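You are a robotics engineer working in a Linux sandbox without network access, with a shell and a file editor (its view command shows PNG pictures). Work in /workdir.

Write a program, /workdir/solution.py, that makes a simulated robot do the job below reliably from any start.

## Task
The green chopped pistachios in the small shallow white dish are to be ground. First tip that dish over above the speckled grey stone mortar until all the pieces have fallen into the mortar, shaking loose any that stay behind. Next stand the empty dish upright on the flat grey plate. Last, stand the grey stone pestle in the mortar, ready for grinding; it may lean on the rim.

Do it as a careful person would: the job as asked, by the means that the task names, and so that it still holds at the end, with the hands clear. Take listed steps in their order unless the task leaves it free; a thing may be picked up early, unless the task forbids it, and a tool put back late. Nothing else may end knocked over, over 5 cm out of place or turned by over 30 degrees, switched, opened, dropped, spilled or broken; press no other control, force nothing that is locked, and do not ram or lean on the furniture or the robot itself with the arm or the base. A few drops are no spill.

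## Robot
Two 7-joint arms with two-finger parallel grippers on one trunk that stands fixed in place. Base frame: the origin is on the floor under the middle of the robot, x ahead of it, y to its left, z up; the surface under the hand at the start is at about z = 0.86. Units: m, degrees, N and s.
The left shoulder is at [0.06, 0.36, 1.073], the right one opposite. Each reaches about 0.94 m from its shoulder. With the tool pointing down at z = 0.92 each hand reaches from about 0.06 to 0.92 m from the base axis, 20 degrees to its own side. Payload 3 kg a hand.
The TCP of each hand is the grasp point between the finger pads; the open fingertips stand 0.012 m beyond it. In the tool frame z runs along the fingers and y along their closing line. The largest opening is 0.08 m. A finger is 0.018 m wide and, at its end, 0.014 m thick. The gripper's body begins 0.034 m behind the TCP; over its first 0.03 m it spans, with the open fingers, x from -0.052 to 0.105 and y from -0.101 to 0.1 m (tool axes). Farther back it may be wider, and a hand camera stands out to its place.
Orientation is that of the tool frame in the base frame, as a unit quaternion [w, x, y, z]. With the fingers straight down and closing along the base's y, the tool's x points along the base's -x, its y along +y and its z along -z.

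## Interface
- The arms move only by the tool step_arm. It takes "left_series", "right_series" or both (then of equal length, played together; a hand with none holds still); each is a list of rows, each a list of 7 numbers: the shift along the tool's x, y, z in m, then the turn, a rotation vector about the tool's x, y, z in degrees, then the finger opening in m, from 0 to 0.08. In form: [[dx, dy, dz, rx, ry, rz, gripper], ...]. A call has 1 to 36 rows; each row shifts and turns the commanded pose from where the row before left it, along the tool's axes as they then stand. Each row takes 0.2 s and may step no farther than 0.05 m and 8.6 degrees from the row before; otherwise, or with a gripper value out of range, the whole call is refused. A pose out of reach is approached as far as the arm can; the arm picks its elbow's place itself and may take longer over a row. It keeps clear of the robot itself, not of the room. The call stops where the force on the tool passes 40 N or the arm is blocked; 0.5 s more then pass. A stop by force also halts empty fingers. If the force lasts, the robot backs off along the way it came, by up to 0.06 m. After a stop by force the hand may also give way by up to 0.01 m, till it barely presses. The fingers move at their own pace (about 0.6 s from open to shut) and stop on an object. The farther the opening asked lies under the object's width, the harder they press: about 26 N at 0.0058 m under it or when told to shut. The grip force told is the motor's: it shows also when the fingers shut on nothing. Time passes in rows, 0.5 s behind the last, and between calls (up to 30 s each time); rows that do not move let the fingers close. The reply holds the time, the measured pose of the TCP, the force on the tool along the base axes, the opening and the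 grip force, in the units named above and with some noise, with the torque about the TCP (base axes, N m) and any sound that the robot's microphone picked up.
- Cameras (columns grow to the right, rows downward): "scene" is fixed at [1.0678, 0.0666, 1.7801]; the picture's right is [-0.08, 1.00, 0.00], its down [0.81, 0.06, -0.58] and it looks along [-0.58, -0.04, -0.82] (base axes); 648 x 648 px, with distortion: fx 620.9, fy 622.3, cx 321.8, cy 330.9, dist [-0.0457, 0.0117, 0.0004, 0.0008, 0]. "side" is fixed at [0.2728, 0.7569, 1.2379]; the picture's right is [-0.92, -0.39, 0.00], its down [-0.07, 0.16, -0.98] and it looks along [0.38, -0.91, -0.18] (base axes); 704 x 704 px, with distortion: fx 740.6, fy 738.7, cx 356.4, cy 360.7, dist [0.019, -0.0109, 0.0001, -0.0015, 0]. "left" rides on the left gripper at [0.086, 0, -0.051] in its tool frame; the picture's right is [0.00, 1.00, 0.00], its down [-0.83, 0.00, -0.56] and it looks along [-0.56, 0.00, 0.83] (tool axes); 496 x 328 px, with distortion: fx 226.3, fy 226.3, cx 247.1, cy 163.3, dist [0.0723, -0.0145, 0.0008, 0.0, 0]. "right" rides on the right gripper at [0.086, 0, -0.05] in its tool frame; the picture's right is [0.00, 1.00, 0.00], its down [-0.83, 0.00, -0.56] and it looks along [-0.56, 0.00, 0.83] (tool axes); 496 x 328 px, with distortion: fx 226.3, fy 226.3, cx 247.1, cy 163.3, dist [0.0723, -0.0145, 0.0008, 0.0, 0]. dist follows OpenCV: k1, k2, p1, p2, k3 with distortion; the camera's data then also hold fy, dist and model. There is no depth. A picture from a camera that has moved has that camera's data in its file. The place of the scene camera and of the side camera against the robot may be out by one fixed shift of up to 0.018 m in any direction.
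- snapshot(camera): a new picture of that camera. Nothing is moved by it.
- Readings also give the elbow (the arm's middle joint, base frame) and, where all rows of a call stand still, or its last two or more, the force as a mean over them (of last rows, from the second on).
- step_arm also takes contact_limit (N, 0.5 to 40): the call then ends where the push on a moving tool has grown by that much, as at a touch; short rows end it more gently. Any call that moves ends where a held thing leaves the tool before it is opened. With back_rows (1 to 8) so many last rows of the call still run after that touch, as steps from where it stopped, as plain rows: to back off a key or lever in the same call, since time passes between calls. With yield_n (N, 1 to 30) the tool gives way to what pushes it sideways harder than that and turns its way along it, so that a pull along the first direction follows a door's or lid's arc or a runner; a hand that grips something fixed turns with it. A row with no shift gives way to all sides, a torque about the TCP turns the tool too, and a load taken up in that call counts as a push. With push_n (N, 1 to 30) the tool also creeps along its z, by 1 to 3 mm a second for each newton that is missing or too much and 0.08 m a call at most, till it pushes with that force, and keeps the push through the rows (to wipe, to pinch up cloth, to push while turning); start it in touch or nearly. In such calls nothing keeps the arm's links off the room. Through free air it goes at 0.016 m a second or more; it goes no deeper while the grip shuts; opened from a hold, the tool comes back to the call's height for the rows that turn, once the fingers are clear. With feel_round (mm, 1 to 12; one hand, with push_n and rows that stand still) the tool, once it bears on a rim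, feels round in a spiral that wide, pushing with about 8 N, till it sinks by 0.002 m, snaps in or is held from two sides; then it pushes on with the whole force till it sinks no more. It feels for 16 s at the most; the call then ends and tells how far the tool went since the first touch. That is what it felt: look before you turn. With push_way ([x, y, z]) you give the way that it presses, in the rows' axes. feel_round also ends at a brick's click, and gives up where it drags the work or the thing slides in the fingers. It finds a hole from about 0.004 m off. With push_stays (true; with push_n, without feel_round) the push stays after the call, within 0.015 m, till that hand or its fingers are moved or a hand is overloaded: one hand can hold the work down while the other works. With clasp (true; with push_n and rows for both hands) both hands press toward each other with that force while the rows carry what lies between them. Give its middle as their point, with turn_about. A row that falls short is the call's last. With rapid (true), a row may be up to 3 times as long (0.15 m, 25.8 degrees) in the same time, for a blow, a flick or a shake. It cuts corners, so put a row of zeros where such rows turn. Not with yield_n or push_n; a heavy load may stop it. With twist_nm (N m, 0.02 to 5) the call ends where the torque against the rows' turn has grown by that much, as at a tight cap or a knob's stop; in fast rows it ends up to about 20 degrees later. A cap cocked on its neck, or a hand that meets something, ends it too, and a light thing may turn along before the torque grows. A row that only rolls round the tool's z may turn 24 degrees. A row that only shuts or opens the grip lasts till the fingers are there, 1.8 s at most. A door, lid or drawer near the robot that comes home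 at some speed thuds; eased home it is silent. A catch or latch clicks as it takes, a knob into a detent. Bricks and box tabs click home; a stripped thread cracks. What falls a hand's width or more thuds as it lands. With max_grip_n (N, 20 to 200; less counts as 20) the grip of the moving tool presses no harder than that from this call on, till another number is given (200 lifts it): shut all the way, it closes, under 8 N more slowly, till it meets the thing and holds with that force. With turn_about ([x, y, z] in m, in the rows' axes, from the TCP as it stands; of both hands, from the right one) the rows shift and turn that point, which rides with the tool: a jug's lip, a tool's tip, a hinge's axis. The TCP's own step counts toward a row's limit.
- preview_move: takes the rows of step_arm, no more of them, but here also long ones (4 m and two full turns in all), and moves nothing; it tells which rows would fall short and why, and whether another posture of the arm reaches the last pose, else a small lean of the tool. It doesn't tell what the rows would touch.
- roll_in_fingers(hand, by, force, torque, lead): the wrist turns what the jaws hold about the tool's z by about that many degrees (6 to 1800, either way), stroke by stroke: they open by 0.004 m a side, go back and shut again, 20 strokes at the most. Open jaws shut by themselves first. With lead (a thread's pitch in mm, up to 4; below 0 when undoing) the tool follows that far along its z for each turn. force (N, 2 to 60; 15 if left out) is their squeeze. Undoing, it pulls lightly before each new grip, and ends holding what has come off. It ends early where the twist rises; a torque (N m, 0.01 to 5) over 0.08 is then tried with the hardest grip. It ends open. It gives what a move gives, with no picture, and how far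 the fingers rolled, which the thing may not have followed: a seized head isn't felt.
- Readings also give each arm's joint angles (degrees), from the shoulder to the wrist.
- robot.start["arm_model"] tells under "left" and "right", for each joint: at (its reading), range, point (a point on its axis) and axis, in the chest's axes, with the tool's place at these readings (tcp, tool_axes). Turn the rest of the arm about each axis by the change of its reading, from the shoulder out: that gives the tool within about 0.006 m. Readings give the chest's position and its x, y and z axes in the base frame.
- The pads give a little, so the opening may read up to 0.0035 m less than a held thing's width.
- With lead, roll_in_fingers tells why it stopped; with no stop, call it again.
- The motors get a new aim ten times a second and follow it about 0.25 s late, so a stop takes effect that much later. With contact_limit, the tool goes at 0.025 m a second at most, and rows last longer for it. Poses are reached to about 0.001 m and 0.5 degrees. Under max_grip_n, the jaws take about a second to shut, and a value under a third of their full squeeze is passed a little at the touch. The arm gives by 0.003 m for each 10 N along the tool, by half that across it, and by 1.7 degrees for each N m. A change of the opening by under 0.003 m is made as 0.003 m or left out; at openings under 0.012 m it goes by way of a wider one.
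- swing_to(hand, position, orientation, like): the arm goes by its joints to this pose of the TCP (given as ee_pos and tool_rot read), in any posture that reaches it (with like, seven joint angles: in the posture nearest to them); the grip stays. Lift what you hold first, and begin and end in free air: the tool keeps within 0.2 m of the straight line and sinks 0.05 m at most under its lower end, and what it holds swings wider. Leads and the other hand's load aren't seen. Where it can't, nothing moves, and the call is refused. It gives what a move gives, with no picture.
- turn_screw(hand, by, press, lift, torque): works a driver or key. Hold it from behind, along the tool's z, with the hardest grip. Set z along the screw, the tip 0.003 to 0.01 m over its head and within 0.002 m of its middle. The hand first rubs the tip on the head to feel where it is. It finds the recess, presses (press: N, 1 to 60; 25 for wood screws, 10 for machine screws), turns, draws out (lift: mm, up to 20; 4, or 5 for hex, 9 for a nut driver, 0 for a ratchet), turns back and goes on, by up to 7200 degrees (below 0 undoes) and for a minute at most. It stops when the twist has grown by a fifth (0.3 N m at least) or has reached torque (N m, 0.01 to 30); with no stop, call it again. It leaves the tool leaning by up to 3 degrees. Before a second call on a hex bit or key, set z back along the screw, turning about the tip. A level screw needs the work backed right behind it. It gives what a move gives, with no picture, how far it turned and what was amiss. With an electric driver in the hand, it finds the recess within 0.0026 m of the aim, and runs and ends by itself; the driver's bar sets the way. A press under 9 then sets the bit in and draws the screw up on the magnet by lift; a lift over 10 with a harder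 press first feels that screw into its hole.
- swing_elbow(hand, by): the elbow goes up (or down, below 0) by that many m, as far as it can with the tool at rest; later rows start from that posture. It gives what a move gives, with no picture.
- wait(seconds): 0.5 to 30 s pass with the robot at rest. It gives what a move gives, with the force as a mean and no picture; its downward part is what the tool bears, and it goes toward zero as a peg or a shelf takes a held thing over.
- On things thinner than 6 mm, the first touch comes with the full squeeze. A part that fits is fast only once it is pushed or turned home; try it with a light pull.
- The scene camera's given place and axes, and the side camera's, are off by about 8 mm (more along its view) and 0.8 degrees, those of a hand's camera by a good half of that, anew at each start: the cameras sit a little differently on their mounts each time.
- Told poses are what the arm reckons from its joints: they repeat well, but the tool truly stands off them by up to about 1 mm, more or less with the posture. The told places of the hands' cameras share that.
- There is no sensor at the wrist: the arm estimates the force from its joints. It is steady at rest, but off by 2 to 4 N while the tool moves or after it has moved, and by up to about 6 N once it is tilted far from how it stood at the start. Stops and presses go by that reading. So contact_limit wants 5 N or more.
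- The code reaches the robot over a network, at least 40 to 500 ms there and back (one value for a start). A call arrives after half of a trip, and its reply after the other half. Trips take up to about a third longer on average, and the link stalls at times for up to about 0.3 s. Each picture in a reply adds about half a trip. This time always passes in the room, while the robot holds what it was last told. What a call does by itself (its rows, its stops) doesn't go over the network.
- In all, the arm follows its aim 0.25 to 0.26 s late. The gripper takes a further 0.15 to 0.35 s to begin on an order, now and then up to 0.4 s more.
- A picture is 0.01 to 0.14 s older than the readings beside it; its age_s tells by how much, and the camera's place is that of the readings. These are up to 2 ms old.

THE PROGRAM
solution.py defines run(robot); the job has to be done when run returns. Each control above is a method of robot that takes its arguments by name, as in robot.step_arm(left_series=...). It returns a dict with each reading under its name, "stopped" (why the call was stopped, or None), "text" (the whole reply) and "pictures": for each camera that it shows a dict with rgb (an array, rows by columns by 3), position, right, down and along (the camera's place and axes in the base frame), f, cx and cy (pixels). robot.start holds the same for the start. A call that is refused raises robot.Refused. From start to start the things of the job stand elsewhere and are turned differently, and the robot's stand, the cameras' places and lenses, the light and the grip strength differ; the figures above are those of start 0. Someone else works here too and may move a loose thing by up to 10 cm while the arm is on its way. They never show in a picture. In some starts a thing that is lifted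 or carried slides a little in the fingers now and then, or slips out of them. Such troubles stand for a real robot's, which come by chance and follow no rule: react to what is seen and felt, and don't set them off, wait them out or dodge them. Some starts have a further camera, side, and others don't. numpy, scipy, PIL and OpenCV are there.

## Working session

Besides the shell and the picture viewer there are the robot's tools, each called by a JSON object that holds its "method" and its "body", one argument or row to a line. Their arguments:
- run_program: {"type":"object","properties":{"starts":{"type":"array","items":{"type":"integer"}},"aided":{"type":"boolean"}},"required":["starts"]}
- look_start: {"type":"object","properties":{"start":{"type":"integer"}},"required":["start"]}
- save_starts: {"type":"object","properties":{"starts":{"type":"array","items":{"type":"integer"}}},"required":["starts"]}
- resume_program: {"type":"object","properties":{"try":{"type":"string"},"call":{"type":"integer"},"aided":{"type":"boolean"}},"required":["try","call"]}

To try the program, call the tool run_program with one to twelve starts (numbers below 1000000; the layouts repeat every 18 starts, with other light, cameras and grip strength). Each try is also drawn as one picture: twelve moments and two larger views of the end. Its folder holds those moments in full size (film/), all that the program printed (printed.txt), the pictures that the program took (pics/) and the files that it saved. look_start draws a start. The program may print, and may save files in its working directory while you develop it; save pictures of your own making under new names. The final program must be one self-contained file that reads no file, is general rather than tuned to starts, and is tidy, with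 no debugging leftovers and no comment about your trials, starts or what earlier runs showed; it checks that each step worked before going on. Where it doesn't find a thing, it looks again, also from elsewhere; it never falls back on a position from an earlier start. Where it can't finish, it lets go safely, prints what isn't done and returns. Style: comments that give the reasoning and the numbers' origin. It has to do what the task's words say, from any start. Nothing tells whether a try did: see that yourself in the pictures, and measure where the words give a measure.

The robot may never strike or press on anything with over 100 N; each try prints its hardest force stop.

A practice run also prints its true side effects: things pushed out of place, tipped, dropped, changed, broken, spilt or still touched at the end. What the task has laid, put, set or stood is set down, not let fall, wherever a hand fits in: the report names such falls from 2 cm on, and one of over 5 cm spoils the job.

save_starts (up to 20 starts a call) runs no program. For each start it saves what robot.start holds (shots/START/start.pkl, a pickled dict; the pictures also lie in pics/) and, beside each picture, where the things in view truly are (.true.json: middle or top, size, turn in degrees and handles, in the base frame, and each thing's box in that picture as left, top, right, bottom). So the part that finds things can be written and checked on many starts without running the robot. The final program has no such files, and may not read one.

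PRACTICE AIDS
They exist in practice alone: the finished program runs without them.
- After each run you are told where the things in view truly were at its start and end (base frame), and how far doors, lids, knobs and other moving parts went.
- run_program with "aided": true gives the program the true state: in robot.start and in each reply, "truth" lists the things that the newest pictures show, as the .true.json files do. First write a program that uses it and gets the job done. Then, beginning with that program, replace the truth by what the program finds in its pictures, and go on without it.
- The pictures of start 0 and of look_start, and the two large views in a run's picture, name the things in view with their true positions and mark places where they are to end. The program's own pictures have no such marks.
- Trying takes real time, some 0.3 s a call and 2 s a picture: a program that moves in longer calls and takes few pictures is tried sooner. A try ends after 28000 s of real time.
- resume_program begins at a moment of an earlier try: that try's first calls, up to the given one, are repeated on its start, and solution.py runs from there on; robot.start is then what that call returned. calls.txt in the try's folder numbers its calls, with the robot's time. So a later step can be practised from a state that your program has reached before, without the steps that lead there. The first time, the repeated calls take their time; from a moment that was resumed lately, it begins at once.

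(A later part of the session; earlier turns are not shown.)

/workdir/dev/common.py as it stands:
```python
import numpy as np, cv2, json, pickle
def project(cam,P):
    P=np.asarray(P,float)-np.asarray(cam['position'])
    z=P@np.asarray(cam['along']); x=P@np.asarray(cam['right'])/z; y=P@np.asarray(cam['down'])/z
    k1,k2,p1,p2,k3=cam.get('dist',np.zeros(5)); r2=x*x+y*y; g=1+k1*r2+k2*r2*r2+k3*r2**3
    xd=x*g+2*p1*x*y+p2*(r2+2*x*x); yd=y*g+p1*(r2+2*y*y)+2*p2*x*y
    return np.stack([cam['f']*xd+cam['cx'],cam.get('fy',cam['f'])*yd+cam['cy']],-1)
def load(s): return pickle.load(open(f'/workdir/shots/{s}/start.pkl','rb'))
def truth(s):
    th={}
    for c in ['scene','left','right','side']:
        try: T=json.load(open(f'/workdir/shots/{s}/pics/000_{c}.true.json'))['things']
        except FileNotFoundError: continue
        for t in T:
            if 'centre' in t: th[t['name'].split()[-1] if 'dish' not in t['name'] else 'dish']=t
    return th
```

```bash
cd /workdir; cat src/a_head.py
```

```text
"""Tip the pistachios into the mortar, stand the dish on the plate, stand the pestle in the mortar.

The things are found by fitting their known shapes to the pictures.  Every move is chosen among many
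candidates by a model of the arm, and every step is checked by sight or touch before the next begins.
Lengths are in m, angles in degrees, places in the base frame unless said otherwise.
"""
import contextlib
import copy
import itertools
from functools import cached_property
from typing import Callable, NamedTuple

import cv2
import numpy as np
from numpy.linalg import inv, norm
from scipy import ndimage
from scipy.spatial.distance import cdist
from scipy.spatial.transform import Rotation

# ---------------------------------------------------------------- the things, as measured in pictures

TABLE = 0.86                                    # height of the table top, from the robot's data
AREA = ((0.35, 1.10), (-0.62, 0.62))            # x and y range of the table top that the hands reach
DISH_R, DISH_H = 0.0413, 0.0295                 # crest of the dish's rim: radius, height over its foot
DISH_RINGS = np.array([(0.0420, 0.0), (0.0425, -0.001), (0.0405, -0.0095), (0.0355, -0.0185), (0.025, -0.0295)])
DISH_WALL = 16                                  # the upper wall leans outward by this much
MORTAR_R, MORTAR_H, MORTAR_BORE = 0.065, 0.090, 0.049
MORTAR_FLOOR = 0.024                            # inner floor over the table
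MORTAR_RINGS = np.array([(0.064, 0.0875), (0.065, 0.078), (0.0632, 0.058), (0.0557, 0.036), (0.041, 0.002)])
PLATE_R, PLATE_H, PLATE_FLOOR = 0.0995, 0.019, 0.006
# The pestle is 0.151 long.  As a chain of balls: (distance from the middle of its bulb, radius).
PESTLE_BALLS = np.array([(0.000, 0.0190), (0.009, 0.0193), (0.021, 0.0180), (0.033, 0.0160), (0.045, 0.0143),
                         (0.057, 0.0135), (0.069, 0.0135), (0.081, 0.0138), (0.093, 0.0142), (0.105, 0.0146),
                         (0.118, 0.0143)])
BULB = 0.0195                                   # height of the bulb's middle over what it rests on
PESTLE_MIDDLE, PESTLE_BALANCE = 0.0565, 0.048   # from the bulb to half its length, and to where it balances
PESTLE_KNOB = 0.122                             # from the bulb to the thickest place of the thin end
PESTLE_SLOPE = 2.4                              # a lying pestle's axis dips so much toward the thin end

PAD = (0.009, 0.0108, -0.0042, 0.0095)          # a dark finger pad: half width, z of its tip and back, thickness

X, Y, UP = np.eye(3)


# ---------------------------------------------------------------- geometry

def unit(v):
    return v / np.maximum(norm(v, axis=-1, keepdims=True), 1e-9)


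def dot(a, b):
    return np.sum(a * b, axis=-1, keepdims=True)


def heading(angle):
    """Level unit vector(s) at this angle from the base's x."""
    a = np.radians(angle)
    return np.stack([np.cos(a), np.sin(a), np.zeros_like(a)], -1)


def bearing(v):
    return np.degrees(np.arctan2(v[..., 1], v[..., 0]))


def turn(axis, angle):
    """Rotation matrix (or matrices) about an axis, by Rodrigues' formula."""
    cross = np.cross(np.eye(3), unit(np.asarray(axis, float))[..., None, :])
    angle = np.radians(angle)[..., None, None]
    return np.eye(3) + np.sin(angle) * cross + (1 - np.cos(angle)) * (cross @ cross)


def angle_between(a, b):
    return np.degrees(np.arccos(np.clip(dot(unit(a), unit(b))[..., 0], -1, 1)))


def on_table(xy, height=0.0):
    xy = np.asarray(xy, float)[..., :2]
    return np.concatenate([xy, np.full(xy.shape[:-1] + (1,), TABLE + height)], -1)


def apart(a, b):
    """Level distance."""
    return norm(np.asarray(a)[..., :2] - np.asarray(b)[..., :2], axis=-1)


def lattice(*axes):
    return np.stack(np.meshgrid(*axes, indexing='ij'), -1).reshape(-1, len(axes))


def ramp(x, zero, one):
    return np.clip((x - zero) / (one - zero), 0, 1)


def pose(rotation=np.eye(3), position=(0.0, 0.0, 0.0)):
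    """4 x 4 transform(s); the arguments broadcast."""
    matrix = np.zeros(np.broadcast_shapes(np.shape(rotation)[:-2], np.shape(position)[:-1]) + (4, 4))
    matrix[..., :3, :3], matrix[..., :3, 3], matrix[..., 3, 3] = rotation, position, 1
    return matrix


def shift(position):
    return pose(position=position)


def spin(axis, angle):
    return pose(turn(axis, angle))


def carried(transform, points):
    """Points (n x 3) as moved by the transform(s)."""
    return points @ np.swapaxes(transform[..., :3, :3], -1, -2) + transform[..., None, :3, 3]


def rotation_vector(matrix):
    return Rotation.from_matrix(matrix[..., :3, :3]).as_rotvec(degrees=True)


def between(start, end, fractions):
    """Poses on the straight way from one pose to another."""
    fractions = np.asarray(fractions)[:, None]
    turned = Rotation.from_rotvec(fractions * rotation_vector(inv(start) @ end), degrees=True).as_matrix()
    return pose(start[:3, :3] @ turned, start[:3, 3] + fractions * (end - start)[:3, 3])


def twist(matrix):
    """The part of a rotation that is about the z axis."""
    return np.degrees(np.arctan2(matrix[..., 1, 0] - matrix[..., 0, 1], matrix[..., 0, 0] + matrix[..., 1, 1]))


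def combine(*choices):
    """All products that take one transform from each choice."""
    products = np.eye(4)[None]
    for choice in choices:
        products = (products[:, None] @ np.reshape(choice, (-1, 4, 4))).reshape(-1, 4, 4)
    return products


# Each thing has a frame.  Mortar and plate: at the middle of the foot.  Dish: at the middle of the rim, with x
# away from the grip.  Pestle: in the bulb, with x along the shaft.  At rest they lie so over their spot:
RESTING = {'mortar': pose(), 'plate': pose(), 'dish': shift(UP * DISH_H),
           'pestle': shift([-PESTLE_MIDDLE, 0, BULB]) @ spin(Y, PESTLE_SLOPE)}
# Upright cylinders that enclose them: (x, y, z of the top, radius).
COLUMNS = {'mortar': np.array([(0, 0, MORTAR_H, MORTAR_R)]), 'plate': np.array([(0, 0, PLATE_H, PLATE_R)]),
           'dish': np.array([(0, 0, 0, DISH_R + 0.001)]), 'pestle': PESTLE_BALLS @ [(1, 0, 0, 0), (0, 0, 1, 1)]}
DEPTHS = {'mortar': MORTAR_H, 'plate': PLATE_H, 'dish': DISH_H, 'pestle': 2 * BULB}


def hull(name, place):
    """Points round a thing's columns, whose hull covers it."""
    tops, radii = COLUMNS[name][:, :3], COLUMNS[name][:, 3]
    rings = (tops[:, None] + heading(np.arange(0.0, 360, 30)) * (radii[:, None, None] + 0.006)).reshape(-1, 3)
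    return carried(place, np.concatenate([rings + UP * 0.004, rings - UP * (DEPTHS[name] + 0.004)]))


def leaning(lean):
    """The pestle in the mortar's frame: bulb on the floor, and shaft so far off plumb against the edge of the bore."""
    angle = np.radians(lean)
    height = MORTAR_FLOOR + BULB
    offset = MORTAR_BORE - (MORTAR_H - height) * np.tan(angle) - PESTLE_BALLS[:, 1].min() / np.cos(angle)
    return pose(turn(Y, np.subtract(lean, 90)), np.multiply.outer(offset, X) + UP * height)
```

```bash
cd /workdir; cat src/b_vision.py
```

```text
# ---------------------------------------------------------------- pictures

SCATTER = heading(np.arange(24) * 137.5) * np.sqrt(np.linspace(0.02, 1, 24))[:, None]      # spread over a unit disc


def blur(image, sigma):
    return cv2.GaussianBlur(image, (0, 0), sigma)


class View:
    """A picture with its camera, and the maps that the shape fits sample.

    Brightness and colour are taken as logarithms, so that differences are ratios and hold in any light.
    """

    def __init__(self, picture, shift=0.0):
        self.eye = np.array(picture['position'], float) + shift
        self.axes = np.array([picture['right'], picture['down'], picture['along']], float)
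        self.focal = np.array([picture['f'], picture.get('fy', picture['f'])])
        self.centre = np.array([picture['cx'], picture['cy']])
        self.dist = picture.get('dist', np.zeros(5))
        self.rgb = picture['rgb'].astype(np.float32)
        self.clear = np.ones(self.rgb.shape[:2], np.uint8)
        self.needed = 0.85

    def project(self, points):
        """Pixels (column, row) of points; those behind or far beside the camera land outside the picture."""
        local = (points - self.eye) @ self.axes.T
        x, y = np.moveaxis(local[..., :2] / np.maximum(local[..., 2:], 1e-4), -1, 0)
        k1, k2, p1, p2, k3 = self.dist
        r2 = np.minimum(x * x + y * y, 2.5)       # the lens polynomial holds only about as far as the corners
        gain = 1 + r2 * (k1 + r2 * (k2 + r2 * k3))
        bent = np.stack([x * gain + 2 * p1 * x * y + p2 * (r2 + 2 * np.minimum(x * x, r2)),
                         y * gain + 2 * p2 * x * y + p1 * (r2 + 2 * np.minimum(y * y, r2))], -1)
        bent[(x * x + y * y > 2.5) | (local[..., 2] < 0.01)] = -9
        return bent * self.focal + self.centre

    def sample(self, points, *maps):
        """For each point: whether it is in clear view, and the value of each map there."""
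        where = np.moveaxis(self.project(points), -1, 0)[::-1]
        seen = ndimage.map_coordinates(self.clear, where, order=0) > 0
        return [seen] + [ndimage.map_coordinates(m, where, order=1) for m in maps]

    def hide(self, corners):
        """Leave out what the convex body with these corners covers."""
        pixels = self.project(corners)
        pixels = pixels[np.abs(pixels - self.centre).max(1) < 8 * self.focal[0]]
        if len(pixels) > 2:
            cv2.fillConvexPoly(self.clear, cv2.convexHull(np.round(pixels).astype(np.int32)), 0)

    def hide_balls(self, centres, radii):
        for outline in circle(self, centres, unit(centres - self.eye), radii[:, None, None] * 1.1, 12)[0]:
            self.hide(outline)

    def without(self, bodies, needed):
        """A copy with convex bodies left out, in which this share of a shape has to show."""
        view = copy.copy(self)
        view.clear, view.needed = self.clear.copy(), needed
        for corners in bodies:
            view.hide(corners)
        return view

    def through(self, rim, needed):
        """A copy of just what shows through an opening."""
        view = self.without([rim], needed)
        view.clear = self.clear - view.clear
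        return view

    def share(self, values, seen):
        """Mean over the points in view; a shape of which too little shows counts for less."""
        return np.sum(values * seen, -1) / np.maximum(seen.sum(-1), self.needed * seen.shape[-1])

    def pixel(self, points):
        """Size of a pixel at these points."""
        return norm(points - self.eye, axis=-1, keepdims=True) / self.focal[0]

    @cached_property
    def raw(self):
        return np.log(self.rgb.mean(2) + 20)       # the offset keeps the grain of dark parts small

    @cached_property
    def light(self):
        return blur(self.raw, 0.8)

    @cached_property
    def even(self):
        """Brightness with the speckle evened out and the edges kept."""
        return blur(cv2.medianBlur(self.raw, 5), 0.6)

    @cached_property
    def tint(self):
        """log(green/red) and log(green/blue), against the picture's bright, pale parts (marble, robot)."""
        red, green, blue = np.moveaxis(np.log(blur(self.rgb, 1.0) + 12), -1, 0)
        tint = np.stack([green - red, green - blue])
        pale = (self.light > np.percentile(self.light, 70)) & (np.abs(tint).max(0) < 0.3)
        return tint - (np.median(tint[:, pale], axis=1)[:, None, None] if pale.any() else 0)

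    @cached_property
    def grey(self):
        return ramp(np.abs(self.tint).max(0), 0.24, 0.14)

    @cached_property
    def green(self):
        """Pistachio colour: yellowish green, unlike both the pure green ramekin and the yellow foods."""
        over_red, over_blue = self.tint
        return ramp(over_blue, 0.15, 0.3) * ramp(over_red, 0.0, 0.06) * ramp(over_red / np.maximum(over_blue, 0.1), 0.8, 0.55)

    @cached_property
    def crumbs(self):
        """Single pieces away from any heap: dark dots that are greener than what lies round them."""
        dark = cv2.morphologyEx(self.light, cv2.MORPH_BLACKHAT, np.ones((9, 9)))
        over_red, over_blue = [tint - blur(tint, 8) for tint in self.tint]
        return np.float32((dark > 0.1) & (over_blue > 0.04) & (over_red > 0) & (blur(self.green, 8) < 0.1))

    @cached_property
    def speckle(self):
        """Contrast of light and dark specks side by side, which no edge or shadow has, less the camera's grain."""
        size = np.clip(0.009 * self.focal[0] / max(self.eye[2] - TABLE - MORTAR_H, 0.05), 7, 21)      # specks are up to 0.009 m wide
        fine, window = blur(self.raw, 0.7), np.ones((int(size) | 1,) * 2, np.uint8)
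        specks = np.minimum(*[blur(cv2.morphologyEx(fine, kind, window), 1.5) for kind in (cv2.MORPH_TOPHAT, cv2.MORPH_BLACKHAT)])
        level = np.exp(self.even)
        return np.maximum(specks - 1.5 * np.median(specks * level) / level, 0)

    @cached_property
    def stone(self):
        return ramp(self.speckle, 0.004, 0.02) * self.grey

    @cached_property
    def plain(self):
        """Grey or white surface without edges; the median passes over the marble's thin veins."""
        detail = cv2.medianBlur(np.abs(self.light - blur(self.raw, 2.5)), 5)
        return ramp(detail, 0.022, 0.010) * self.grey


def climb(score, guess, step, rounds):
    """Maximise score(candidates, coarseness) on ever finer lattices; coarseness halves from 1."""
    guess, step = np.array(guess, float), np.array(step, float)
    offsets = lattice(*[range(-2, 3) if len(guess) <= 3 else range(-1, 2)] * len(guess))
    offsets = offsets[np.argsort(np.abs(offsets).sum(1), kind='stable')]      # a tie stays put
    for coarse in 0.5 ** np.arange(rounds):
        for _ in range(4):
            candidates = guess + offsets * step * coarse
            values = score(candidates, coarse)
            guess = candidates[values.argmax()]
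            if np.abs(offsets[values.argmax()]).max() < np.abs(offsets).max():
                break
    return guess, values.max()


def search(score, candidates, step, rounds, tries=3, spacing=0.04):
    """Climb from the best few candidates that lie apart; gives the best fit and its score."""
    values = np.concatenate([score(part, 1.0) for part in np.array_split(candidates, len(candidates) // 2000 + 1)])
    fits = []
    for _ in range(tries):
        best = candidates[values.argmax()]
        fits.append(climb(score, best, step, rounds))
        values[apart(candidates, best) < spacing] = -np.inf
    return max(fits, key=lambda fit: fit[1])


def places(step, near=None, within=0.13):
    """Lattice of (x, y) over the whole table, or round a place as far as a thing may have been moved."""
    if near is None:
        return lattice(*[np.arange(low, high, step) for low, high in AREA])
    span = np.arange(-within, within + step / 2, step)
    return np.asarray(near)[:2] + lattice(span, span)


def across(view, points, normals, width, *maps):
    """Each map's values a width (at least 1.3 pixels) inside and outside an outline."""
    reach = normals * np.maximum(width, 1.3 * view.pixel(points))
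    inner, outer = view.sample(points - reach, *maps), view.sample(points + reach, *maps)
    return [inner[0] & outer[0]] + inner[1:] + outer[1:]


def step_across(view, points, normals, width, image):
    """The sharp part of the rise in brightness outward; the even slope of a soft shadow cancels."""
    seen, inner, outer = across(view, points, normals, width, image)
    seen_far, far_inner, far_outer = across(view, points, 2.5 * normals, width, image)
    return seen & seen_far, (outer - inner) - (far_outer - far_inner) / 2.5


def circle(view, centres, axes, radius, count):
    """Points of circles, with their outward normals as the camera sees them."""
    first = unit(np.cross(axes, [0.6, 0.8, 0.01]))[..., None, :]
    second = np.cross(axes[..., None, :], first)
    angle = np.linspace(0, 2 * np.pi, count, endpoint=False)[:, None]
    spokes = np.cos(angle) * first + np.sin(angle) * second
    points = centres[:, None] + radius * spokes
    normals = unit(np.cross(points - view.eye, np.cross(axes[..., None, :], spokes)))
    return points, normals * np.sign(dot(normals, spokes))


def stone_score(view, points, normals, core, width):
    """How well speckled stone fills an outline, with bright marble round it."""
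    seen, stone, light = view.sample(core, view.stone, view.even)
    filled = view.share(stone, seen)
    shade = np.sum(light * seen, 1, keepdims=True) / np.maximum(seen.sum(1, keepdims=True), 1)
    seen, stone, grey, light = view.sample(points + normals * (width + 4 * view.pixel(points)), view.stone, view.grey, view.even)
    free = view.share((1 - stone) * grey * ramp(light - shade, -0.3, 0.1), seen)
    return filled * free


def stone_evidence(view, points, normals, core, width):
    """Signs for an outline less signs against it, so that nothing is gained by sliding it into or out of view.

    The speckle tells the stone from its shadow; the sharp edge helps where a far camera blurs the speckle away.
    """
    seen, inner, outer = across(view, points + 0.0025 * normals, 2 * normals, width, view.speckle)
    signs = seen * ((inner - outer) / (inner + outer + 0.01) - 0.3)
    seen, rise = step_across(view, points, normals, width, view.even)
    signs += 0.6 * seen * np.tanh(rise / 0.12)
    seen, stone = view.sample(core, view.stone)
    return signs.mean(1) + np.mean(seen * (stone - 0.5), 1) + 0.5 * stone_score(view, points, normals, core, width)


def round_outline(view, poses, rings, count):
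    """Points and normals of the outline of a round thing, given as rings (radius, height), and points inside it."""
    origin, axis = poses[:, None, :3, 3], poses[:, None, :3, 2]
    sight = unit(origin + axis * rings[:, 1].mean() - view.eye)
    side = unit(np.cross(sight, axis) + 1e-6)
    angle = np.linspace(0.05, 2 * np.pi + 0.05, count, endpoint=False)[:, None]
    normals = np.cos(angle) * side + np.sin(angle) * np.cross(side, sight)
    for _ in range(2):
        # The outline in each direction is the ring that reaches out farthest; the second pass adds perspective.
        radial = normals - axis * dot(normals, axis)
        ring = rings[np.argmax(norm(radial, axis=-1, keepdims=True) * rings[:, 0] + dot(normals, axis) * rings[:, 1], -1)]
        points = origin + unit(radial) * ring[..., :1] + axis * ring[..., 1:]
        ray = unit(points - view.eye)
        normals = unit(normals - ray * dot(normals, ray))
    middle = points.mean(1, keepdims=True)
    return points, normals, middle + (points - middle) * np.resize([0.8, 0.6, 0.8, 0.3], count)[:, None]


def mortar_outline(view, xy, count):
    return round_outline(view, shift(on_table(xy)), MORTAR_RINGS, count)


def find_mortar(view, near):
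    def edges(xy, coarse):
        """The outline but for the foot, which is lost in shadow, and the edge of the dark bore."""
        points, normals, _ = mortar_outline(view, xy, 72)
        seen, rise = step_across(view, points, normals, 0.004 * coarse + 0.001, view.even)
        outline = np.tanh(rise / 0.15) * seen * (points[..., 2] > TABLE + 0.05)
        points, normals = circle(view, on_table(xy, MORTAR_H), UP, 0.0525, 72)
        seen, rise = step_across(view, points, normals, 0.004 * coarse + 0.001, view.even)
        on_rim = view.sample(points + 0.005 * normals, view.stone)[1]
        return np.mean(outline + 0.6 * on_rim * np.tanh(rise / 0.15) * seen, 1)

    xy, _ = search(lambda xy, coarse: stone_evidence(view, *mortar_outline(view, xy, 36), 0.005 * coarse), places(0.016, near), (0.008, 0.008), 2)
    xy, edge = search(edges, places(0.004, xy, 0.048), (0.002, 0.002), 4, spacing=0.01)
    return shift(on_table(xy)), min(stone_score(view, *mortar_outline(view, xy[None], 36), 0.003)[0] / 0.42, edge / 0.18)


def find_plate(view, near):
    def edges(xy, coarse):
        """Toward the camera the plate's shadow may be darker than the plate."""
        points, normals = circle(view, on_table(xy, PLATE_H), UP, PLATE_R, 90)
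        seen, rise = step_across(view, points, normals, 0.002 * coarse + 0.001, view.light)
        return view.share(np.tanh(np.where(normals[..., 2] < -0.3, np.abs(rise) / 2, rise) / 0.06), seen)

    def filling(xy, coarse):
        """An evenly grey disc, darker than the marble beyond its shadow."""
        centres = on_table(xy, PLATE_H)
        points, normals = circle(view, centres, UP, PLATE_R, 36)
        seen, grey, inner = view.sample(points - (points - centres[:, None]) * np.resize([0.1, 0.1, 0.4], 36)[:, None], view.grey, view.light)
        shade = np.sum(inner * seen, 1, keepdims=True) / np.maximum(seen.sum(1, keepdims=True), 1)
        even = view.share(ramp(np.abs(inner - shade), 0.35, 0.15) * grey, seen)
        seen, grey, outer = view.sample(points + normals * 0.016, view.grey, view.light)
        return even * view.share(ramp(outer - shade, 0.1, 0.25) * grey, seen)

    xy, _ = search(filling, places(0.012, near), (0.006, 0.006), 1)
    xy, edge = search(edges, places(0.003, xy, 0.036), (0.002, 0.002), 4, tries=1)
    return shift(on_table(xy)), filling(xy[None], 0.4)[0] * edge / 0.36


def pestle_outline(view, poses):
    """Points and normals of the pestle's outline, and points inside it."""
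    balls = carried(poses, np.outer(PESTLE_BALLS[:, 0], X))
    side = unit(np.cross(poses[:, None, :3, 0], balls - view.eye))
    lengthwise = unit(np.cross(balls - view.eye, side))
    angle = np.radians(np.linspace(-65, 65, 7))[:, None]
    thick_cap = np.sin(angle) * side[:, :1] - np.cos(angle) * lengthwise[:, :1]
    thin_cap = np.sin(angle) * side[:, -1:] + np.cos(angle) * lengthwise[:, -1:]
    normals = np.concatenate([side, -side, thick_cap, thin_cap], 1)
    ball = list(range(len(PESTLE_BALLS))) * 2 + [0] * len(angle) + [-1] * len(angle)
    spokes = normals * PESTLE_BALLS[ball, 1:]
    return balls[:, ball] + spokes, normals, balls[:, ball] + 0.45 * spokes


def pestle_evidence(view, poses, coarse):
    return stone_evidence(view, *pestle_outline(view, poses), 0.003 * coarse)


def pestle_score(view, poses):
    return stone_score(view, *pestle_outline(view, poses), 0.002) / 0.7


def find_pestle(view, near, last, trust, on_end):
    """The pestle on the table.  Its bulb is blunt, so once it has been raised it may also stand there on end."""
    def lying(fits):
        return pose(turn(UP, fits[:, 2]), on_table(fits)) @ RESTING['pestle']

    def upright(fits):
        return pose(turn(Y, -90), on_table(fits, BULB))

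    def rate(poses):
        return lambda fits, coarse: pestle_evidence(view, poses(fits), coarse)

    spots = places(0.008, near)
    seen, stone = view.sample(on_table(spots, BULB), view.stone)
    spots = spots[seen & (stone > 0.4)]
    if not len(spots):
        return pose(), 0.0
    angles, step = np.arange(0.0, 180, 12), (0.004, 0.004, 5)
    fit, _ = search(rate(lying), np.column_stack([np.repeat(spots, len(angles), 0), np.tile(angles, len(spots))]), step, 2)
    # The lattice is too coarse for a close look along the shaft, so the last pose is tried as well.
    guesses = [fit, fit + [0, 0, 180]] + ([] if near is None else [(*near[:2], bearing(last[:3, 0]))])
    poses = lying(np.array([climb(rate(lying), guess, step, 4)[0] for guess in guesses]))
    if on_end:
        poses = np.concatenate([poses, upright(search(rate(upright), spots, step[:2], 4)[0][None])])
    # Its shadow may pass for the bulb; so if both ends fit about alike, it is taken to point as it last did.
    best = np.argmax(pestle_evidence(view, poses, 1 / 8) + trust * poses[:, :3, 0] @ last[:3, 0])
    return poses[best], pestle_score(view, poses)[best]


def find_pestle_in_mortar(view, mortar):
    """The pestle leaning in the mortar.  The end that sticks out helps to place it, but is no proof, since a pestle
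    that lies behind the mortar looks the same.  The proof is the light shaft against the dark bore."""
    outside = view.without([hull('mortar', mortar)], 0.15)
    inside = view.through(carried(mortar, heading(np.arange(0.0, 360, 10)) * MORTAR_BORE + UP * MORTAR_H), 0.25)
    light = blur(view.raw, max(0.002 / view.pixel(mortar[:3, 3] + UP * MORTAR_H)[0], 0.8))

    def poses(fits):
        return mortar @ spin(UP, fits[:, 0]) @ leaning(fits[:, 1].clip(5, 52))

    def against_bore(poses):
        balls = carried(poses, np.outer(PESTLE_BALLS[:, 0], X))
        side = unit(np.cross(poses[:, None, :3, 0], balls - view.eye)) * PESTLE_BALLS[:, 1:]
        seen, level = inside.sample(balls + np.multiply.outer([-1.4, -0.5, 0.5, 1.4], side), light)
        return inside.share(np.minimum(level[1] - level[0], level[2] - level[3]).clip(-0.8, 0.8), seen.all(0))

    fit, _ = search(lambda fits, coarse: pestle_evidence(outside, poses(fits), coarse) + 0.8 * against_bore(poses(fits)),
                    lattice(np.arange(0.0, 360, 8), np.arange(8.0, 53, 4)), (4, 2), 3, spacing=20)
    return poses(fit[None])[0], against_bore(poses(fit[None]))[0] / 0.35


def find_dish(view, near, filled, base):
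    """The upright dish, standing so high over the table.  While it is sure to be filled, that tells it from the bowls."""
    def heap(xy, _):
        seen, green = view.sample(on_table(xy, base + 0.011)[:, None] + 0.026 * SCATTER, view.green)
        seen_round, grey = view.sample(on_table(xy, base + DISH_H)[:, None] + heading(np.arange(0.0, 360, 20)) * 0.046, view.grey)
        return view.share(green, seen) * view.share(grey, seen_round)

    def rim(xy, coarse):
        """A line that is brighter than both the shaded inner wall and what lies outside."""
        centres = on_table(xy, base + DISH_H)
        points, normals = circle(view, centres, UP, DISH_R - 0.0006, 48)
        seen, inner, outer = across(view, points, normals, 0.002 * coarse + 0.0025 + view.pixel(points), view.light)
        _, crest, grey = view.sample(points, view.light, view.grey)
        line = view.share((np.tanh((crest - inner) / 0.05) + np.tanh((crest - outer) / 0.05)) / 2 * grey, seen)
        if filled:
            return line
        seen, inside, grey, green = view.sample(centres[:, None] + 0.033 * SCATTER, view.light, view.grey, view.green)
        white = ramp(np.abs(inside - np.median(crest, 1, keepdims=True)), 0.45, 0.3) * grey
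        return line * view.share(np.maximum(white, green), seen)

    if not filled:
        xy, line = search(rim, places(0.003, near), (0.001, 0.001), 3, spacing=0.006)
        return shift(on_table(xy, base + DISH_H)), line / 0.38
    xy, green = search(heap, places(0.01, near), (0.005, 0.005), 2)
    xy, line = search(rim, places(0.002, xy, 0.024), (0.001, 0.001), 3, spacing=0.006)
    return shift(on_table(xy, base + DISH_H)), min(green / 0.4, line / 0.3)


def fit_held_dish(view, tool, as_taken):
    """The dish's pose in the tool frame: it may have slid along or across the pads, or tilted about the pinch."""
    def poses(fits):
        return shift(fits[:, :2] @ [X, UP]) @ spin(Y, fits[:, 2]) @ as_taken

    def edges(fits, coarse):
        """The outline, against any background, and the rim's edge over the darker inside."""
        placed, width = tool @ poses(fits), 0.001 * coarse + 0.0006
        seen, rise = step_across(view, *round_outline(view, placed, DISH_RINGS, 60)[:2], width, view.light)
        outline = np.mean(np.tanh(np.abs(rise) / 0.1) * seen, 1)
        seen, rise = step_across(view, *circle(view, placed[:, :3, 3], placed[:, :3, 2], DISH_R - 0.002, 60), width, view.light)
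        return outline + np.mean(np.tanh(rise / 0.1) * seen, 1) - 0.015 * np.abs(fits[:, 2])

    guesses = lattice(np.linspace(-0.008, 0.008, 9), np.linspace(-0.004, 0.012, 11), [-6, 0, 6])
    return poses(search(edges, guesses, (0.001, 0.001, 2), 3, spacing=0.002)[0][None])[0]


def fit_held_pestle(view, tool, as_taken):
    """The pestle's pose in the tool frame: it may have swung more or less than planned, though rarely by much."""
    angles = np.arange(-66.0, 31, 2)
    poses = as_taken @ shift(X * PESTLE_KNOB) @ spin(Y, -angles) @ shift(X * -PESTLE_KNOB)
    return poses[np.argmax(pestle_evidence(view, tool @ poses, 0.4) + 0.7 * pestle_score(view, tool @ poses) - 0.1 * np.sqrt(np.abs(angles) / 5))]


def green_area(view, dish):
    """How much pistachio colour shows through the dish's rim, in square mm."""
    inside = view.through(carried(dish, heading(np.arange(0.0, 360, 10)) * (DISH_R - 0.002)), 1)
    return np.sum(view.green * inside.clear) * (1000 * view.pixel(dish[:3, 3])[0]) ** 2


def camera_shift(view, tool, opening):
    """How far a hand's camera sits off its told place, in tool axes, from where it sees the dark finger pads.

    The pads are 0.1 m from the lens, so they show a shift well, and the camera's small turn hardly matters.
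    """
    x, tip, back, thick = PAD
    edges = [((x, 0.003, tip), (x, thick - 0.001, tip), (1, 0, 1)), ((-x, 0.003, back), (-x, thick - 0.001, back), (-1, 0, -1)),
             ((x, thick, tip), (x, thick, back), (0, 1, 0)), ((x, thick, back), (-x, thick, back), (0, 1, 0))]
    points = np.concatenate([np.linspace(a, b, 9)[1:-1] for a, b, _ in edges]) + [0, opening / 2, 0]
    normals = np.repeat([unit(np.array(n, float)) for _, _, n in edges], 7, 0)
    points = carried(tool, np.concatenate([points, points * [1, -1, 1]]))
    normals = np.concatenate([normals, normals * [1, -1, 1]]) @ tool[:3, :3].T

    def score(shifts, coarse):
        seen, inner, outer = across(view, points - (shifts @ tool[:3, :3].T)[:, None], normals, 0.002 * coarse, view.light)
        return view.share(np.tanh((outer - inner) / 0.5), seen)

    return search(score, lattice(*[np.arange(-0.012, 0.0121, 0.002)] * 3), (0.001,) * 3, 4, spacing=0.004)[0]
```

```bash
cd /workdir; cat dev/exp_pick.py; cat dev/aid.py; cat dev/e12.py; cat dev/fake.py; ls runs | tail -30
```

```text
def run(robot):
    TRUTH.clear(); LOG.clear(); CALLS.clear(); JOB.clear(); SAID.clear()
    robot = Proxy(robot); job = Job(robot); a = job.arms[1]; pics = []
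    job.at = {'mortar': shift(on_table((.686, .021))), 'plate': shift(on_table((.611, -.3)))}
    dish = np.array([0.612, -0.298, 0.9])
    def pieces(v):
        g = (v.tint[1] - ndimage.median_filter(v.tint[1], 31) > .07) & (cv2.morphologyEx(v.light, cv2.MORPH_BLACKHAT, np.ones((21, 21))) > .1)
        P = on_table(lattice(np.arange(.47, .66, .001), np.arange(-.19, -.05, .001)), .0015)
        seen, val = v.sample(P, np.float32(g)); return P[seen & (val > .5)]
    spot = on_table((.55, -.11)); floor = None
    try:
        for k in range(6):
            over = shift(spot + [-.02, 0, .10]) @ DOWN
            a.go([a.raised(a.aim, 1.0), a.raised(over, 1.0), over], BRISK); a.grip(.08)
            v = job.view(a); P = pieces(v); pics.append(v.rgb.astype(np.uint8))
            best = max(((np.sum((np.abs((P - c) @ heading(y)) < .008) & (np.abs((P - c) @ heading(y + 90)) < .027)), y, tuple(c)) for c in P[::7] for y in (20., 45., 70., 90.)))
            n, yaw, c = best; tool = shift(np.array(c) * [1, 1, 0] + UP * (TABLE + .012)) @ spin(UP, yaw) @ DOWN
            if not np.isfinite(job.rate(a, tool[None, None], .08)[0]): _print('blocked'); continue
            a.grip(.06); a.go(tool @ back(.006), STEADY)
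            if floor is None:
                st = a.move(tool @ back(-.004), (.001, 3), contact_limit=5); floor = a.pose[2, 3]; _print('touch', floor, st and st[:40])
            tool[2, 3] = floor; a.go(tool, GENTLE); z = a.pose[2, 3]
            a.grip(.04); a.grip(.025); a.grip(.014); a.grip([.006, .004, .003, .0025, .002, .0015][k]); w = a.width
            a.move(tool @ back(.01), FEELING); a.move(tool @ back(.05), STEADY); pics.append(job.view(a).rgb.astype(np.uint8)); w2 = a.width
            drop = shift(dish + UP * .01) @ DOWN
            a.move([a.raised(drop, .94), drop], BRISK); a.grip(.02); a.move(drop @ back(.05), STEADY); pics.append(job.view(a).rgb.astype(np.uint8))
            _print(k, 'mm2', len(P), 'in strip', n, 'z', z, 'w', w, w2, 't', robot.t)
    finally:
        pickle.dump(pics, open('picks.pkl', 'wb'))


# ======== development wrapper: truth in place of sight, with a log
import pickle, time, sys
TRUTH = {}; LOG = []; JOB = []; CALLS = []
USE_TRUTH = USE_TRUTH_FLAG
def _take(rep):
    for t in rep.get('truth', []) or []:
        if 'centre' in t:
            n = 'dish' if t['name'].startswith('dish') else t['name'].split()[-1]
            if n in RESTING: TRUTH[n] = t
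    return rep
def true_pose(name, T=None):
    t = (T or TRUTH)[name]; c = np.array(t['centre'])
    if name == 'dish': return shift(c + UP * 0.0145)
    if name == 'pestle':
        a = unit(np.array(t['handles'][0]) - c); az = bearing(a)
        R = turn(UP, az) @ turn(Y, PESTLE_SLOPE - t['tilt'] if a[2] > .2 else PESTLE_SLOPE)
        if a[2] > .2: R = turn(UP, az) @ turn(Y, -np.degrees(np.arcsin(a[2])) - 2)
        return pose(R, c - R[:, 0] * PESTLE_MIDDLE)
    return shift(on_table(c))
CENTRE = {'dish': UP * -0.0145, 'pestle': X * PESTLE_MIDDLE, 'mortar': UP * 0.045, 'plate': UP * 0.01}
def _err(name, p): return np.round(1000 * (carried(p, CENTRE[name][None])[0] - TRUTH[name]['centre']), 1) if name in TRUTH else ''
def _tag():
    f = sys._getframe(2); tag = []
    while f.f_code.co_name not in ('run', 'work') and f.f_back:
        if f.f_code.co_name not in ('play', 'move', 'go', '<listcomp>', '<genexpr>', 'views'): tag.append(f.f_code.co_name)
        f = f.f_back
    return '<'.join(tag)
def note(*a): CALLS.append(' '.join(map(str, a)))
class Proxy:
    def __init__(s, r): s.r = r; s.start = _take(r.start); s.Refused = r.Refused; s.t = 0
    def step_arm(s, **k):
        rep = _take(s.r.step_arm(**k)); h = 'left' if 'left_series' in k else 'right'; s.t = rep['t']; extra = ''
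        if JOB and JOB[0].held in TRUTH and JOB[0].holder.side == h:
            j = JOB[0]; P = pose(Rotation.from_quat(np.roll(rep[h + '_tool_rot'], -1)).as_matrix(), rep[h + '_ee_pos'])
            extra = f'held err={_err(j.held, P @ j.in_hand)} tilt={TRUTH[j.held]["tilt"]}'
        if 'pestle' in TRUTH and 'mortar' in TRUTH and apart(TRUTH['pestle']['centre'], TRUTH['mortar']['centre']) < .06:
            c, m, hd = (np.array(v) for v in (TRUTH['pestle']['centre'], TRUTH['mortar']['centre'], TRUTH['pestle']['handles'][0]))
            extra += f' PES r={1e3 * apart(c, m):.0f} z={1e3 * (c[2] - TABLE):.0f} az={bearing(c - m):.0f} ln={angle_between(hd - c, UP):.0f} lz={bearing(hd - c):.0f}'
        note(f"t={rep['t']} {h[0]} {_tag()} n={len(k[h+'_series'])} p={rep[h+'_ee_pos']} w={rep[h+'_width']} G={rep[h+'_grip_force']} F={rep[h+'_force']} q={np.round(rep[h+'_joint angles']).astype(int)} {extra} {rep['stopped'] and rep['stopped'][:90] or ''}", [l for l in rep['text'].split('\n') if 'sound' in l or 'heard' in l] or '')
        return rep
    def swing_to(s, **k):
        try: rep = _take(s.r.swing_to(**k))
        except s.Refused as e: note('swing refused', e); print('swing refused', e); raise
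        s.t = rep['t']; note(f"t={rep['t']} swing {k['hand']} {rep['stopped']}"); return rep
    def preview_move(s, **k):
        rep = s.r.preview_move(**k)
        if 'short' in rep['text']: note('  preview', rep['text'][:200])
        return rep
    def snapshot(s, **k): return _take(s.r.snapshot(**k))
    def __getattr__(s, n): return getattr(s.r, n)
_view = Workplace.view
def view(self, arm, picture=None):
    picture = picture or self.robot.snapshot(camera=arm.side)['pictures'][arm.side]
    v = _view(self, arm, picture); JOB[:] = [self]
    v.number = len(LOG)
    LOG.append(dict(tag=_tag(), side=arm.side, picture=picture, clear=v.clear.copy(), shift=arm.camera_shift, tool=arm.pose, width=arm.width, truth=dict(TRUTH), t=self.robot.t, calls=[]))
    return v
Workplace.view = view
def _state(j): return dict(at=dict(j.at), held=j.held, holder_pose=j.holder and j.holder.pose, in_hand=j.in_hand, as_taken=j.as_taken, poured=j.tipped, pestle_put_in=j.pestle_raised)
_find = Workplace.find
def find(self, name, view, near):
    t0 = time.process_time()
    out = ((true_pose(name), 1.0) if name in TRUTH else (np.eye(4), 0.)) if USE_TRUTH else _find(self, name, view, near)
    note(f'    find {name} #{view.number} {LOG[view.number]["side"]} q={out[1]:.2f} err={_err(name, out[0])} p={np.round(out[0][:3,3],3)} cpu={time.process_time()-t0:.1f}')
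    LOG[view.number]['calls'].append(('find', name, near, _state(self), out))
    return out
Workplace.find = find
def _held(name, real):
    def fit(view, tool, as_taken):
        t0 = time.process_time(); out = (real(view, tool, as_taken), 1.0)
        if USE_TRUTH and name == 'dish': out = (shift((inv(tool) @ shift(TRUTH[name]['centre']))[:3, 3] - carried(as_taken, CENTRE[name][None])[0]) @ as_taken, 1.0)
        elif USE_TRUTH:
            t = TRUTH[name]; c = (inv(tool) @ shift(t['centre']))[:3, 3]; x = unit((carried(as_taken, X[None] * PESTLE_KNOB)[0] - c) * [1, 0, 1]); y = as_taken[:3, 1]
            out = (pose(np.c_[x, y, np.cross(x, y)], c * [1, 0, 1] - x * PESTLE_MIDDLE), 1.0)
        note(f'    held {name} #{view.number} q={out[1]:.2f} err={_err(name, tool @ out[0])} moved={np.round(1000 * (out[0] - as_taken)[:3, 3], 1)} cpu={time.process_time()-t0:.1f}')
        LOG[view.number]['calls'].append(('held', name, None, _state(JOB[0]), out))
        return out[0]
    return fit
fit_held_dish = _held('dish', fit_held_dish); fit_held_pestle = _held('pestle', fit_held_pestle)
_green_area = green_area
def green_area(view, dish):
    out = _green_area(view, dish); note(f'    pieces #{view.number} {out:.2f}')
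    LOG[view.number]['calls'].append(('pieces', 'dish', dish, _state(JOB[0]), out))
    return out
if DROP_FLAG:
    _cs = Job.check_swing
    def check_swing(self):
        _cs(self)
        if not hasattr(self, 'dropped'):
            self.dropped = True; a = self.holder
            if DROP_FLAG > 1: a.move(a.raised(a.aim, a.aim[2, 3] + DROP_FLAG / 100), STEADY)
            a.grip(0.05); a.move(a.raised(a.aim, a.aim[2, 3] + .05), STEADY); a.grip(0.0); raise Trouble('test drop')
    Job.check_swing = check_swing
_print = print
SAID = []
def print(*a):
    note(*a); SAID.append(a)
    if SAID.count(a) < 4: _print(f't={JOB[0].robot.t if JOB else 0}', *[str(x).replace('Trying again: ','').replace('; the commanded pose is now the measured one','')[:150] for x in a])
_run = run
def run(robot):
    TRUTH.clear(); LOG.clear(); CALLS.clear(); JOB.clear(); SAID.clear()
    try: _run(Proxy(robot))
    finally:
        pickle.dump(LOG, open('log.pkl', 'wb')); open('trace.txt', 'w').write('\n'.join(CALLS) + '\n')
        if JOB: pickle.dump((JOB[0].low_clutter, JOB[0].tall_clutter, JOB[0].inland), open('maps.pkl', 'wb'))
        if 'pestle' in TRUTH: _print('pestle lean', round(np.degrees(np.arccos(np.clip((TRUTH['pestle']['centre'][2] - .9035) / .0565, -1, 1)))), 'radial', round(1000 * apart(TRUTH['pestle']['centre'], TRUTH['mortar']['centre'])))
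_sp = Job.slide_pestle
def slide_pestle(self, gain):
    a = self.at['pestle']; c0 = self.raising_costs(a[None])[0]; edge = lambda p: cell_values(self.inland, carried(p, np.outer([-0.09, 0.14], X))).min()
    try: _sp(self, gain)
    except OutOfReach: note(f'no slide: cost {c0:.1f} edge {edge(a):.3f}'); raise
    b = self.at['pestle']; note(f'slide gain {gain}: cost {c0:.1f} -> {self.raising_costs(b[None])[0]:.1f} edge {edge(a):.3f} -> {edge(b):.3f}')
Job.slide_pestle = slide_pestle
exec(open('dev/rp.py').read())
ims=[]
for r in sys.argv[1:]:
    L=pickle.load(open('runs/'+r+'/log.pkl','rb')); best=[]
    for i,e in enumerate(L):
        v=mkview(e); P=CELLS.reshape(-1,3); P=P[norm(P-v.eye,axis=1)<.35]
        low=pickle.load(open('runs/'+r+'/maps.pkl','rb')); P=P[np.minimum(cell_values(low[0],P),cell_values(low[2],P))>.04]
        for n in ('mortar','dish'): v.hide(hull(n,true_pose(n,e['truth'])))
        if len(P): s,c=v.sample(P,v.crumbs); best.append(((s*c).sum(),i))
    best.sort(reverse=True)
    for n,i in best[:3]: ims.append(label(L[i]['picture']['rgb'].copy(),f"{r} #{i} t={L[i]['t']} n={n:.0f}"))
sheet(ims,3)
"""kinematic stand-in for the robot, to exercise the planner offline"""
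import sys,os,time; sys.path.insert(0,'dev'); from common import load,truth
src=open('solution.py').read(); G={}; exec(compile(src,'solution.py','exec'),G); globals().update(G); os.makedirs('/tmp/fake',exist_ok=True)
class Fake:
    class Refused(Exception): pass
    def __init__(s,n,moves={}):
        s.start=load(n); s.T=truth(n)
        for k,d in moves.items():
            s.T[k]['centre']=list(np.add(s.T[k]['centre'],d))
            if k=='pestle': s.T[k]['handles']=[list(np.add(s.T[k]['handles'][0],d))]
        s.start['truth']=list(s.T.values()); s.arm={h:Arm(s,h) for h in('left','right')}; s.t=0; s.held=None
    def run(s,k,do):
        h='left' if 'left_series' in k else 'right'; a=s.arm[h]; p=a.pose; q=a.joints[None]; short=False
        for r in k[h+'_series']:
            if do: assert norm(r[:3])<.0501 and norm(r[3:6])<8.61,r
            p=p@pose(Rotation.from_rotvec(r[3:6],degrees=True).as_matrix(),r[:3]); q,m=a.solve(p[None],q,10); short|=m[0]>.002
        if not do: return {'text':'fall short' if short else 'ok'}
        a.pose=p; a.joints=q[0]; s.t+=.5+.2*len(k[h+'_series']); w=r[6]
        if w==0 and not s.held:
            n=min(('dish','pestle'),key=lambda n:apart(s.T[n]['centre'],p[:3,3])); s.held=(h,n,inv(p)@true_pose(n,s.T))
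        elif s.held and s.held[0]==h:
            j=G['JOB'][0]; n=s.held[1]
            if w>0: s.held=None
            else:
                P=p@j.in_hand
                if n=='dish': s.T[n]=dict(s.T[n],centre=list(P[:3,3]-P[:3,2]*.0145))
                else:
                    s.T[n]=dict(s.T[n],centre=list(P[:3,3]+P[:3,0]*PESTLE_MIDDLE),handles=[list(P[:3,3]+P[:3,0]*.09)])
        if w==0: w={'dish':.0045,'pestle':.027}[s.held[1]]
        return {'t':round(s.t,1),'text':'','stopped':None,h+'_ee_pos':np.round(p[:3,3],3).tolist(),h+'_tool_rot':np.roll(Rotation.from_matrix(p[:3,:3]).as_quat(),1),h+'_joint angles':q[0].round().tolist(),h+'_width':w,h+'_grip_force':0,h+'_force':0,'truth':list(s.T.values())}
    def step_arm(s,**k): return s.run(k,True)
    def swing_to(s,hand,position,orientation,like):
        a=s.arm[hand]; a.pose=a.rest; a.joints=np.array(like); s.t+=4; h=hand
        return {'t':round(s.t,1),'text':'','stopped':None,h+'_ee_pos':list(position),h+'_tool_rot':list(orientation),h+'_joint angles':like,h+'_width':.05,'truth':list(s.T.values())}
    def preview_move(s,**k): return s.run(k,False)
    def snapshot(s,camera): return {'pictures':s.start['pictures']}
if __name__=='__main__':
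    import io,contextlib
    for n in map(int,sys.argv[2:]):
        f=Fake(n); t=time.time(); b=io.StringIO(); cwd=os.getcwd(); os.chdir('/tmp/fake')
        try:
            with contextlib.redirect_stdout(b): run(f)
        finally:
            os.chdir(cwd); L=b.getvalue().split('\n')
            print('==',n,f'cpu {time.time()-t:.1f} sim {f.t:.0f}',[c for c in G['CALLS'] if c[:5] in('slide','no sl')]); print('\n'.join(l for l in L if l and (sys.argv[1]=='v' or l[0]!=' ' or 'preview' in l)))
S_start31
S_start32
S_start33
S_start34
S_start35
S_start36
S_start37
S_start38
S_start39
S_start4
S_start40
S_start400057
S_start41
S_start42
S_start43
S_start44
S_start45
S_start46
S_start47
S_start48
S_start49
S_start5
S_start50
S_start51
S_start52
S_start53
S_start6
S_start7
S_start8
S_start9
```

```bash
cd /workdir; export OMP_NUM_THREADS=1; ls runs | grep -v S_start | tail -28 | tr '\n' ' '; cat dev/rp.py; python3 dev/e12.py 044_start83 045_start101 045_start102 036_start83 2>&1 | tail -3
```

```text
043_start56 043_start6 043_start83 043_start92 044_start10 044_start12 044_start13 044_start15 044_start16 044_start2 044_start4 044_start7 044_start83 044_start9 045_start100 045_start101 045_start102 045_start103 045_start104 045_start105 045_start106 045_start107 045_start108 045_start109 045_start110 045_start111 046_start101 047_start101 """replay of logged vision calls"""
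import sys,os,time,pickle,glob,types; sys.path.insert(0,'dev')
from common import load,truth
for f in sorted(glob.glob('src/*.py')): exec(compile(open(f).read(),f,'exec'))
RUNS=[r for p in os.environ.get('RUNS','015 016 024 S_').split() for r in sorted(glob.glob(f'runs/{p}*')) if os.path.exists(r+'/log.pkl')]
CENTRE={'dish':UP*-0.0145,'pestle':X*PESTLE_MIDDLE,'mortar':UP*0.045,'plate':UP*0.01}
def mkview(e):
    v=View(e['picture'],e['tool'][:3,:3]@e['shift']); v.clear=e['clear'].copy(); return v
_wo=View.without
def wo(self,*a):
    v=_wo(self,*a); self.child=v; return v
View.without=wo
def wp(st):
    w=Workplace.__new__(Workplace); w.at=dict(st['at']); w.hold=st['held'] and types.SimpleNamespace(name=st['held'])
    w.holder=st['held'] and types.SimpleNamespace(pose=st['holder_pose']); w.in_hand=st['in_hand']; w.as_taken=st['as_taken']; w.tipped=st['poured']; w.pestle_raised=st['pestle_put_in']; w.low_clutter=np.ones(CELLS.shape[:2]); return w
def calls(kind,name,runs=None):
    for r in runs or RUNS:
        for i,e in enumerate(pickle.load(open(r+'/log.pkl','rb'))):
            for c in e['calls']:
                if c[0]==kind and c[1]==name: yield r[5:].replace('_start','s'),i,e,c
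def err(name,p,e): return 1000*(carried(p,CENTRE[name][None])[0]-e['truth'][name]['centre'])
def crop(v,pts,S=300,pad=.7,extra=None,gain=True):
    uv=v.project(pts); ok=(np.abs(uv-v.centre).max(1)<600); u=uv[ok] if ok.any() else np.array([[0,0],[496,328.]]); m=(u.min(0)+u.max(0))/2; h=min(max((u.max(0)-u.min(0)).max()*pad,20),260)
    k=S/(2*h); M=np.array([[k,0,S/2-k*m[0]],[0,k,S/2-k*m[1]]]); rgb=v.rgb.copy()
    cs,_=cv2.findContours(1-v.clear,cv2.RETR_LIST,cv2.CHAIN_APPROX_NONE); rgb=rgb.astype(np.uint8); cv2.drawContours(rgb,cs,-1,(255,0,255),1)
    im=cv2.warpAffine(rgb,M,(S,S),flags=cv2.INTER_CUBIC)
    for P,col in ((extra,(0,255,255)),(pts,(255,0,0))):
        if P is not None:
            for p in v.project(P)@M[:,:2].T+M[:,2]: cv2.circle(im,tuple(int(round(x)) for x in p.clip(-1e4,1e4)),1,col,-1)
    return im
def model(name,v,p):
    if name=='mortar': return mortar_outline(v,p[None,:2,3],36)[0][0]
    if name=='pestle': return pestle_outline(v,p[None])[0][0]
    return carried(p,heading(np.arange(0.,360,12))*(DISH_R if name=='dish' else PLATE_R)+UP*(name=='plate')*PLATE_H)
def sheet(ims,cols,out='pics/a.png'):
    ims=list(ims)
    while len(ims)%cols: ims.append(ims[0]*0)
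    cv2.imwrite(out,np.vstack([np.hstack(ims[i:i+cols]) for i in range(0,len(ims),cols)])[:,:,::-1])
def label(im,t): cv2.putText(im,t,(3,14),0,.42,(0,0,0),3); cv2.putText(im,t,(3,14),0,.42,(255,255,0),1); return im
def true_pose(name, T=None):
    t = (T or TRUTH)[name]; c = np.array(t['centre'])
    if name == 'dish': return shift(c + UP * 0.0145)
    if name == 'pestle':
        a = unit(np.array(t['handles'][0]) - c); az = bearing(a)
        R = turn(UP, az) @ turn(Y, PESTLE_SLOPE - t['tilt'] if a[2] > .2 else PESTLE_SLOPE)
        if a[2] > .2: R = turn(UP, az) @ turn(Y, -np.degrees(np.arcsin(a[2])) - 2)
        return pose(R, c - R[:, 0] * PESTLE_MIDDLE)
    return shift(on_table(c))
    L=pickle.load(open('runs/'+r+'/log.pkl','rb')); best=[]
                  ~~~~^^^^^^^^^^^^^^^^^^^^^^^^^^^
FileNotFoundError: [Errno 2] No such file or directory: 'runs/036_start83/log.pkl'
```

```bash
cd /workdir; export OMP_NUM_THREADS=1; python3 dev/e12.py 044_start83 045_start101 045_start102 2>&1 | tail -3
```

```text
(no output)
```

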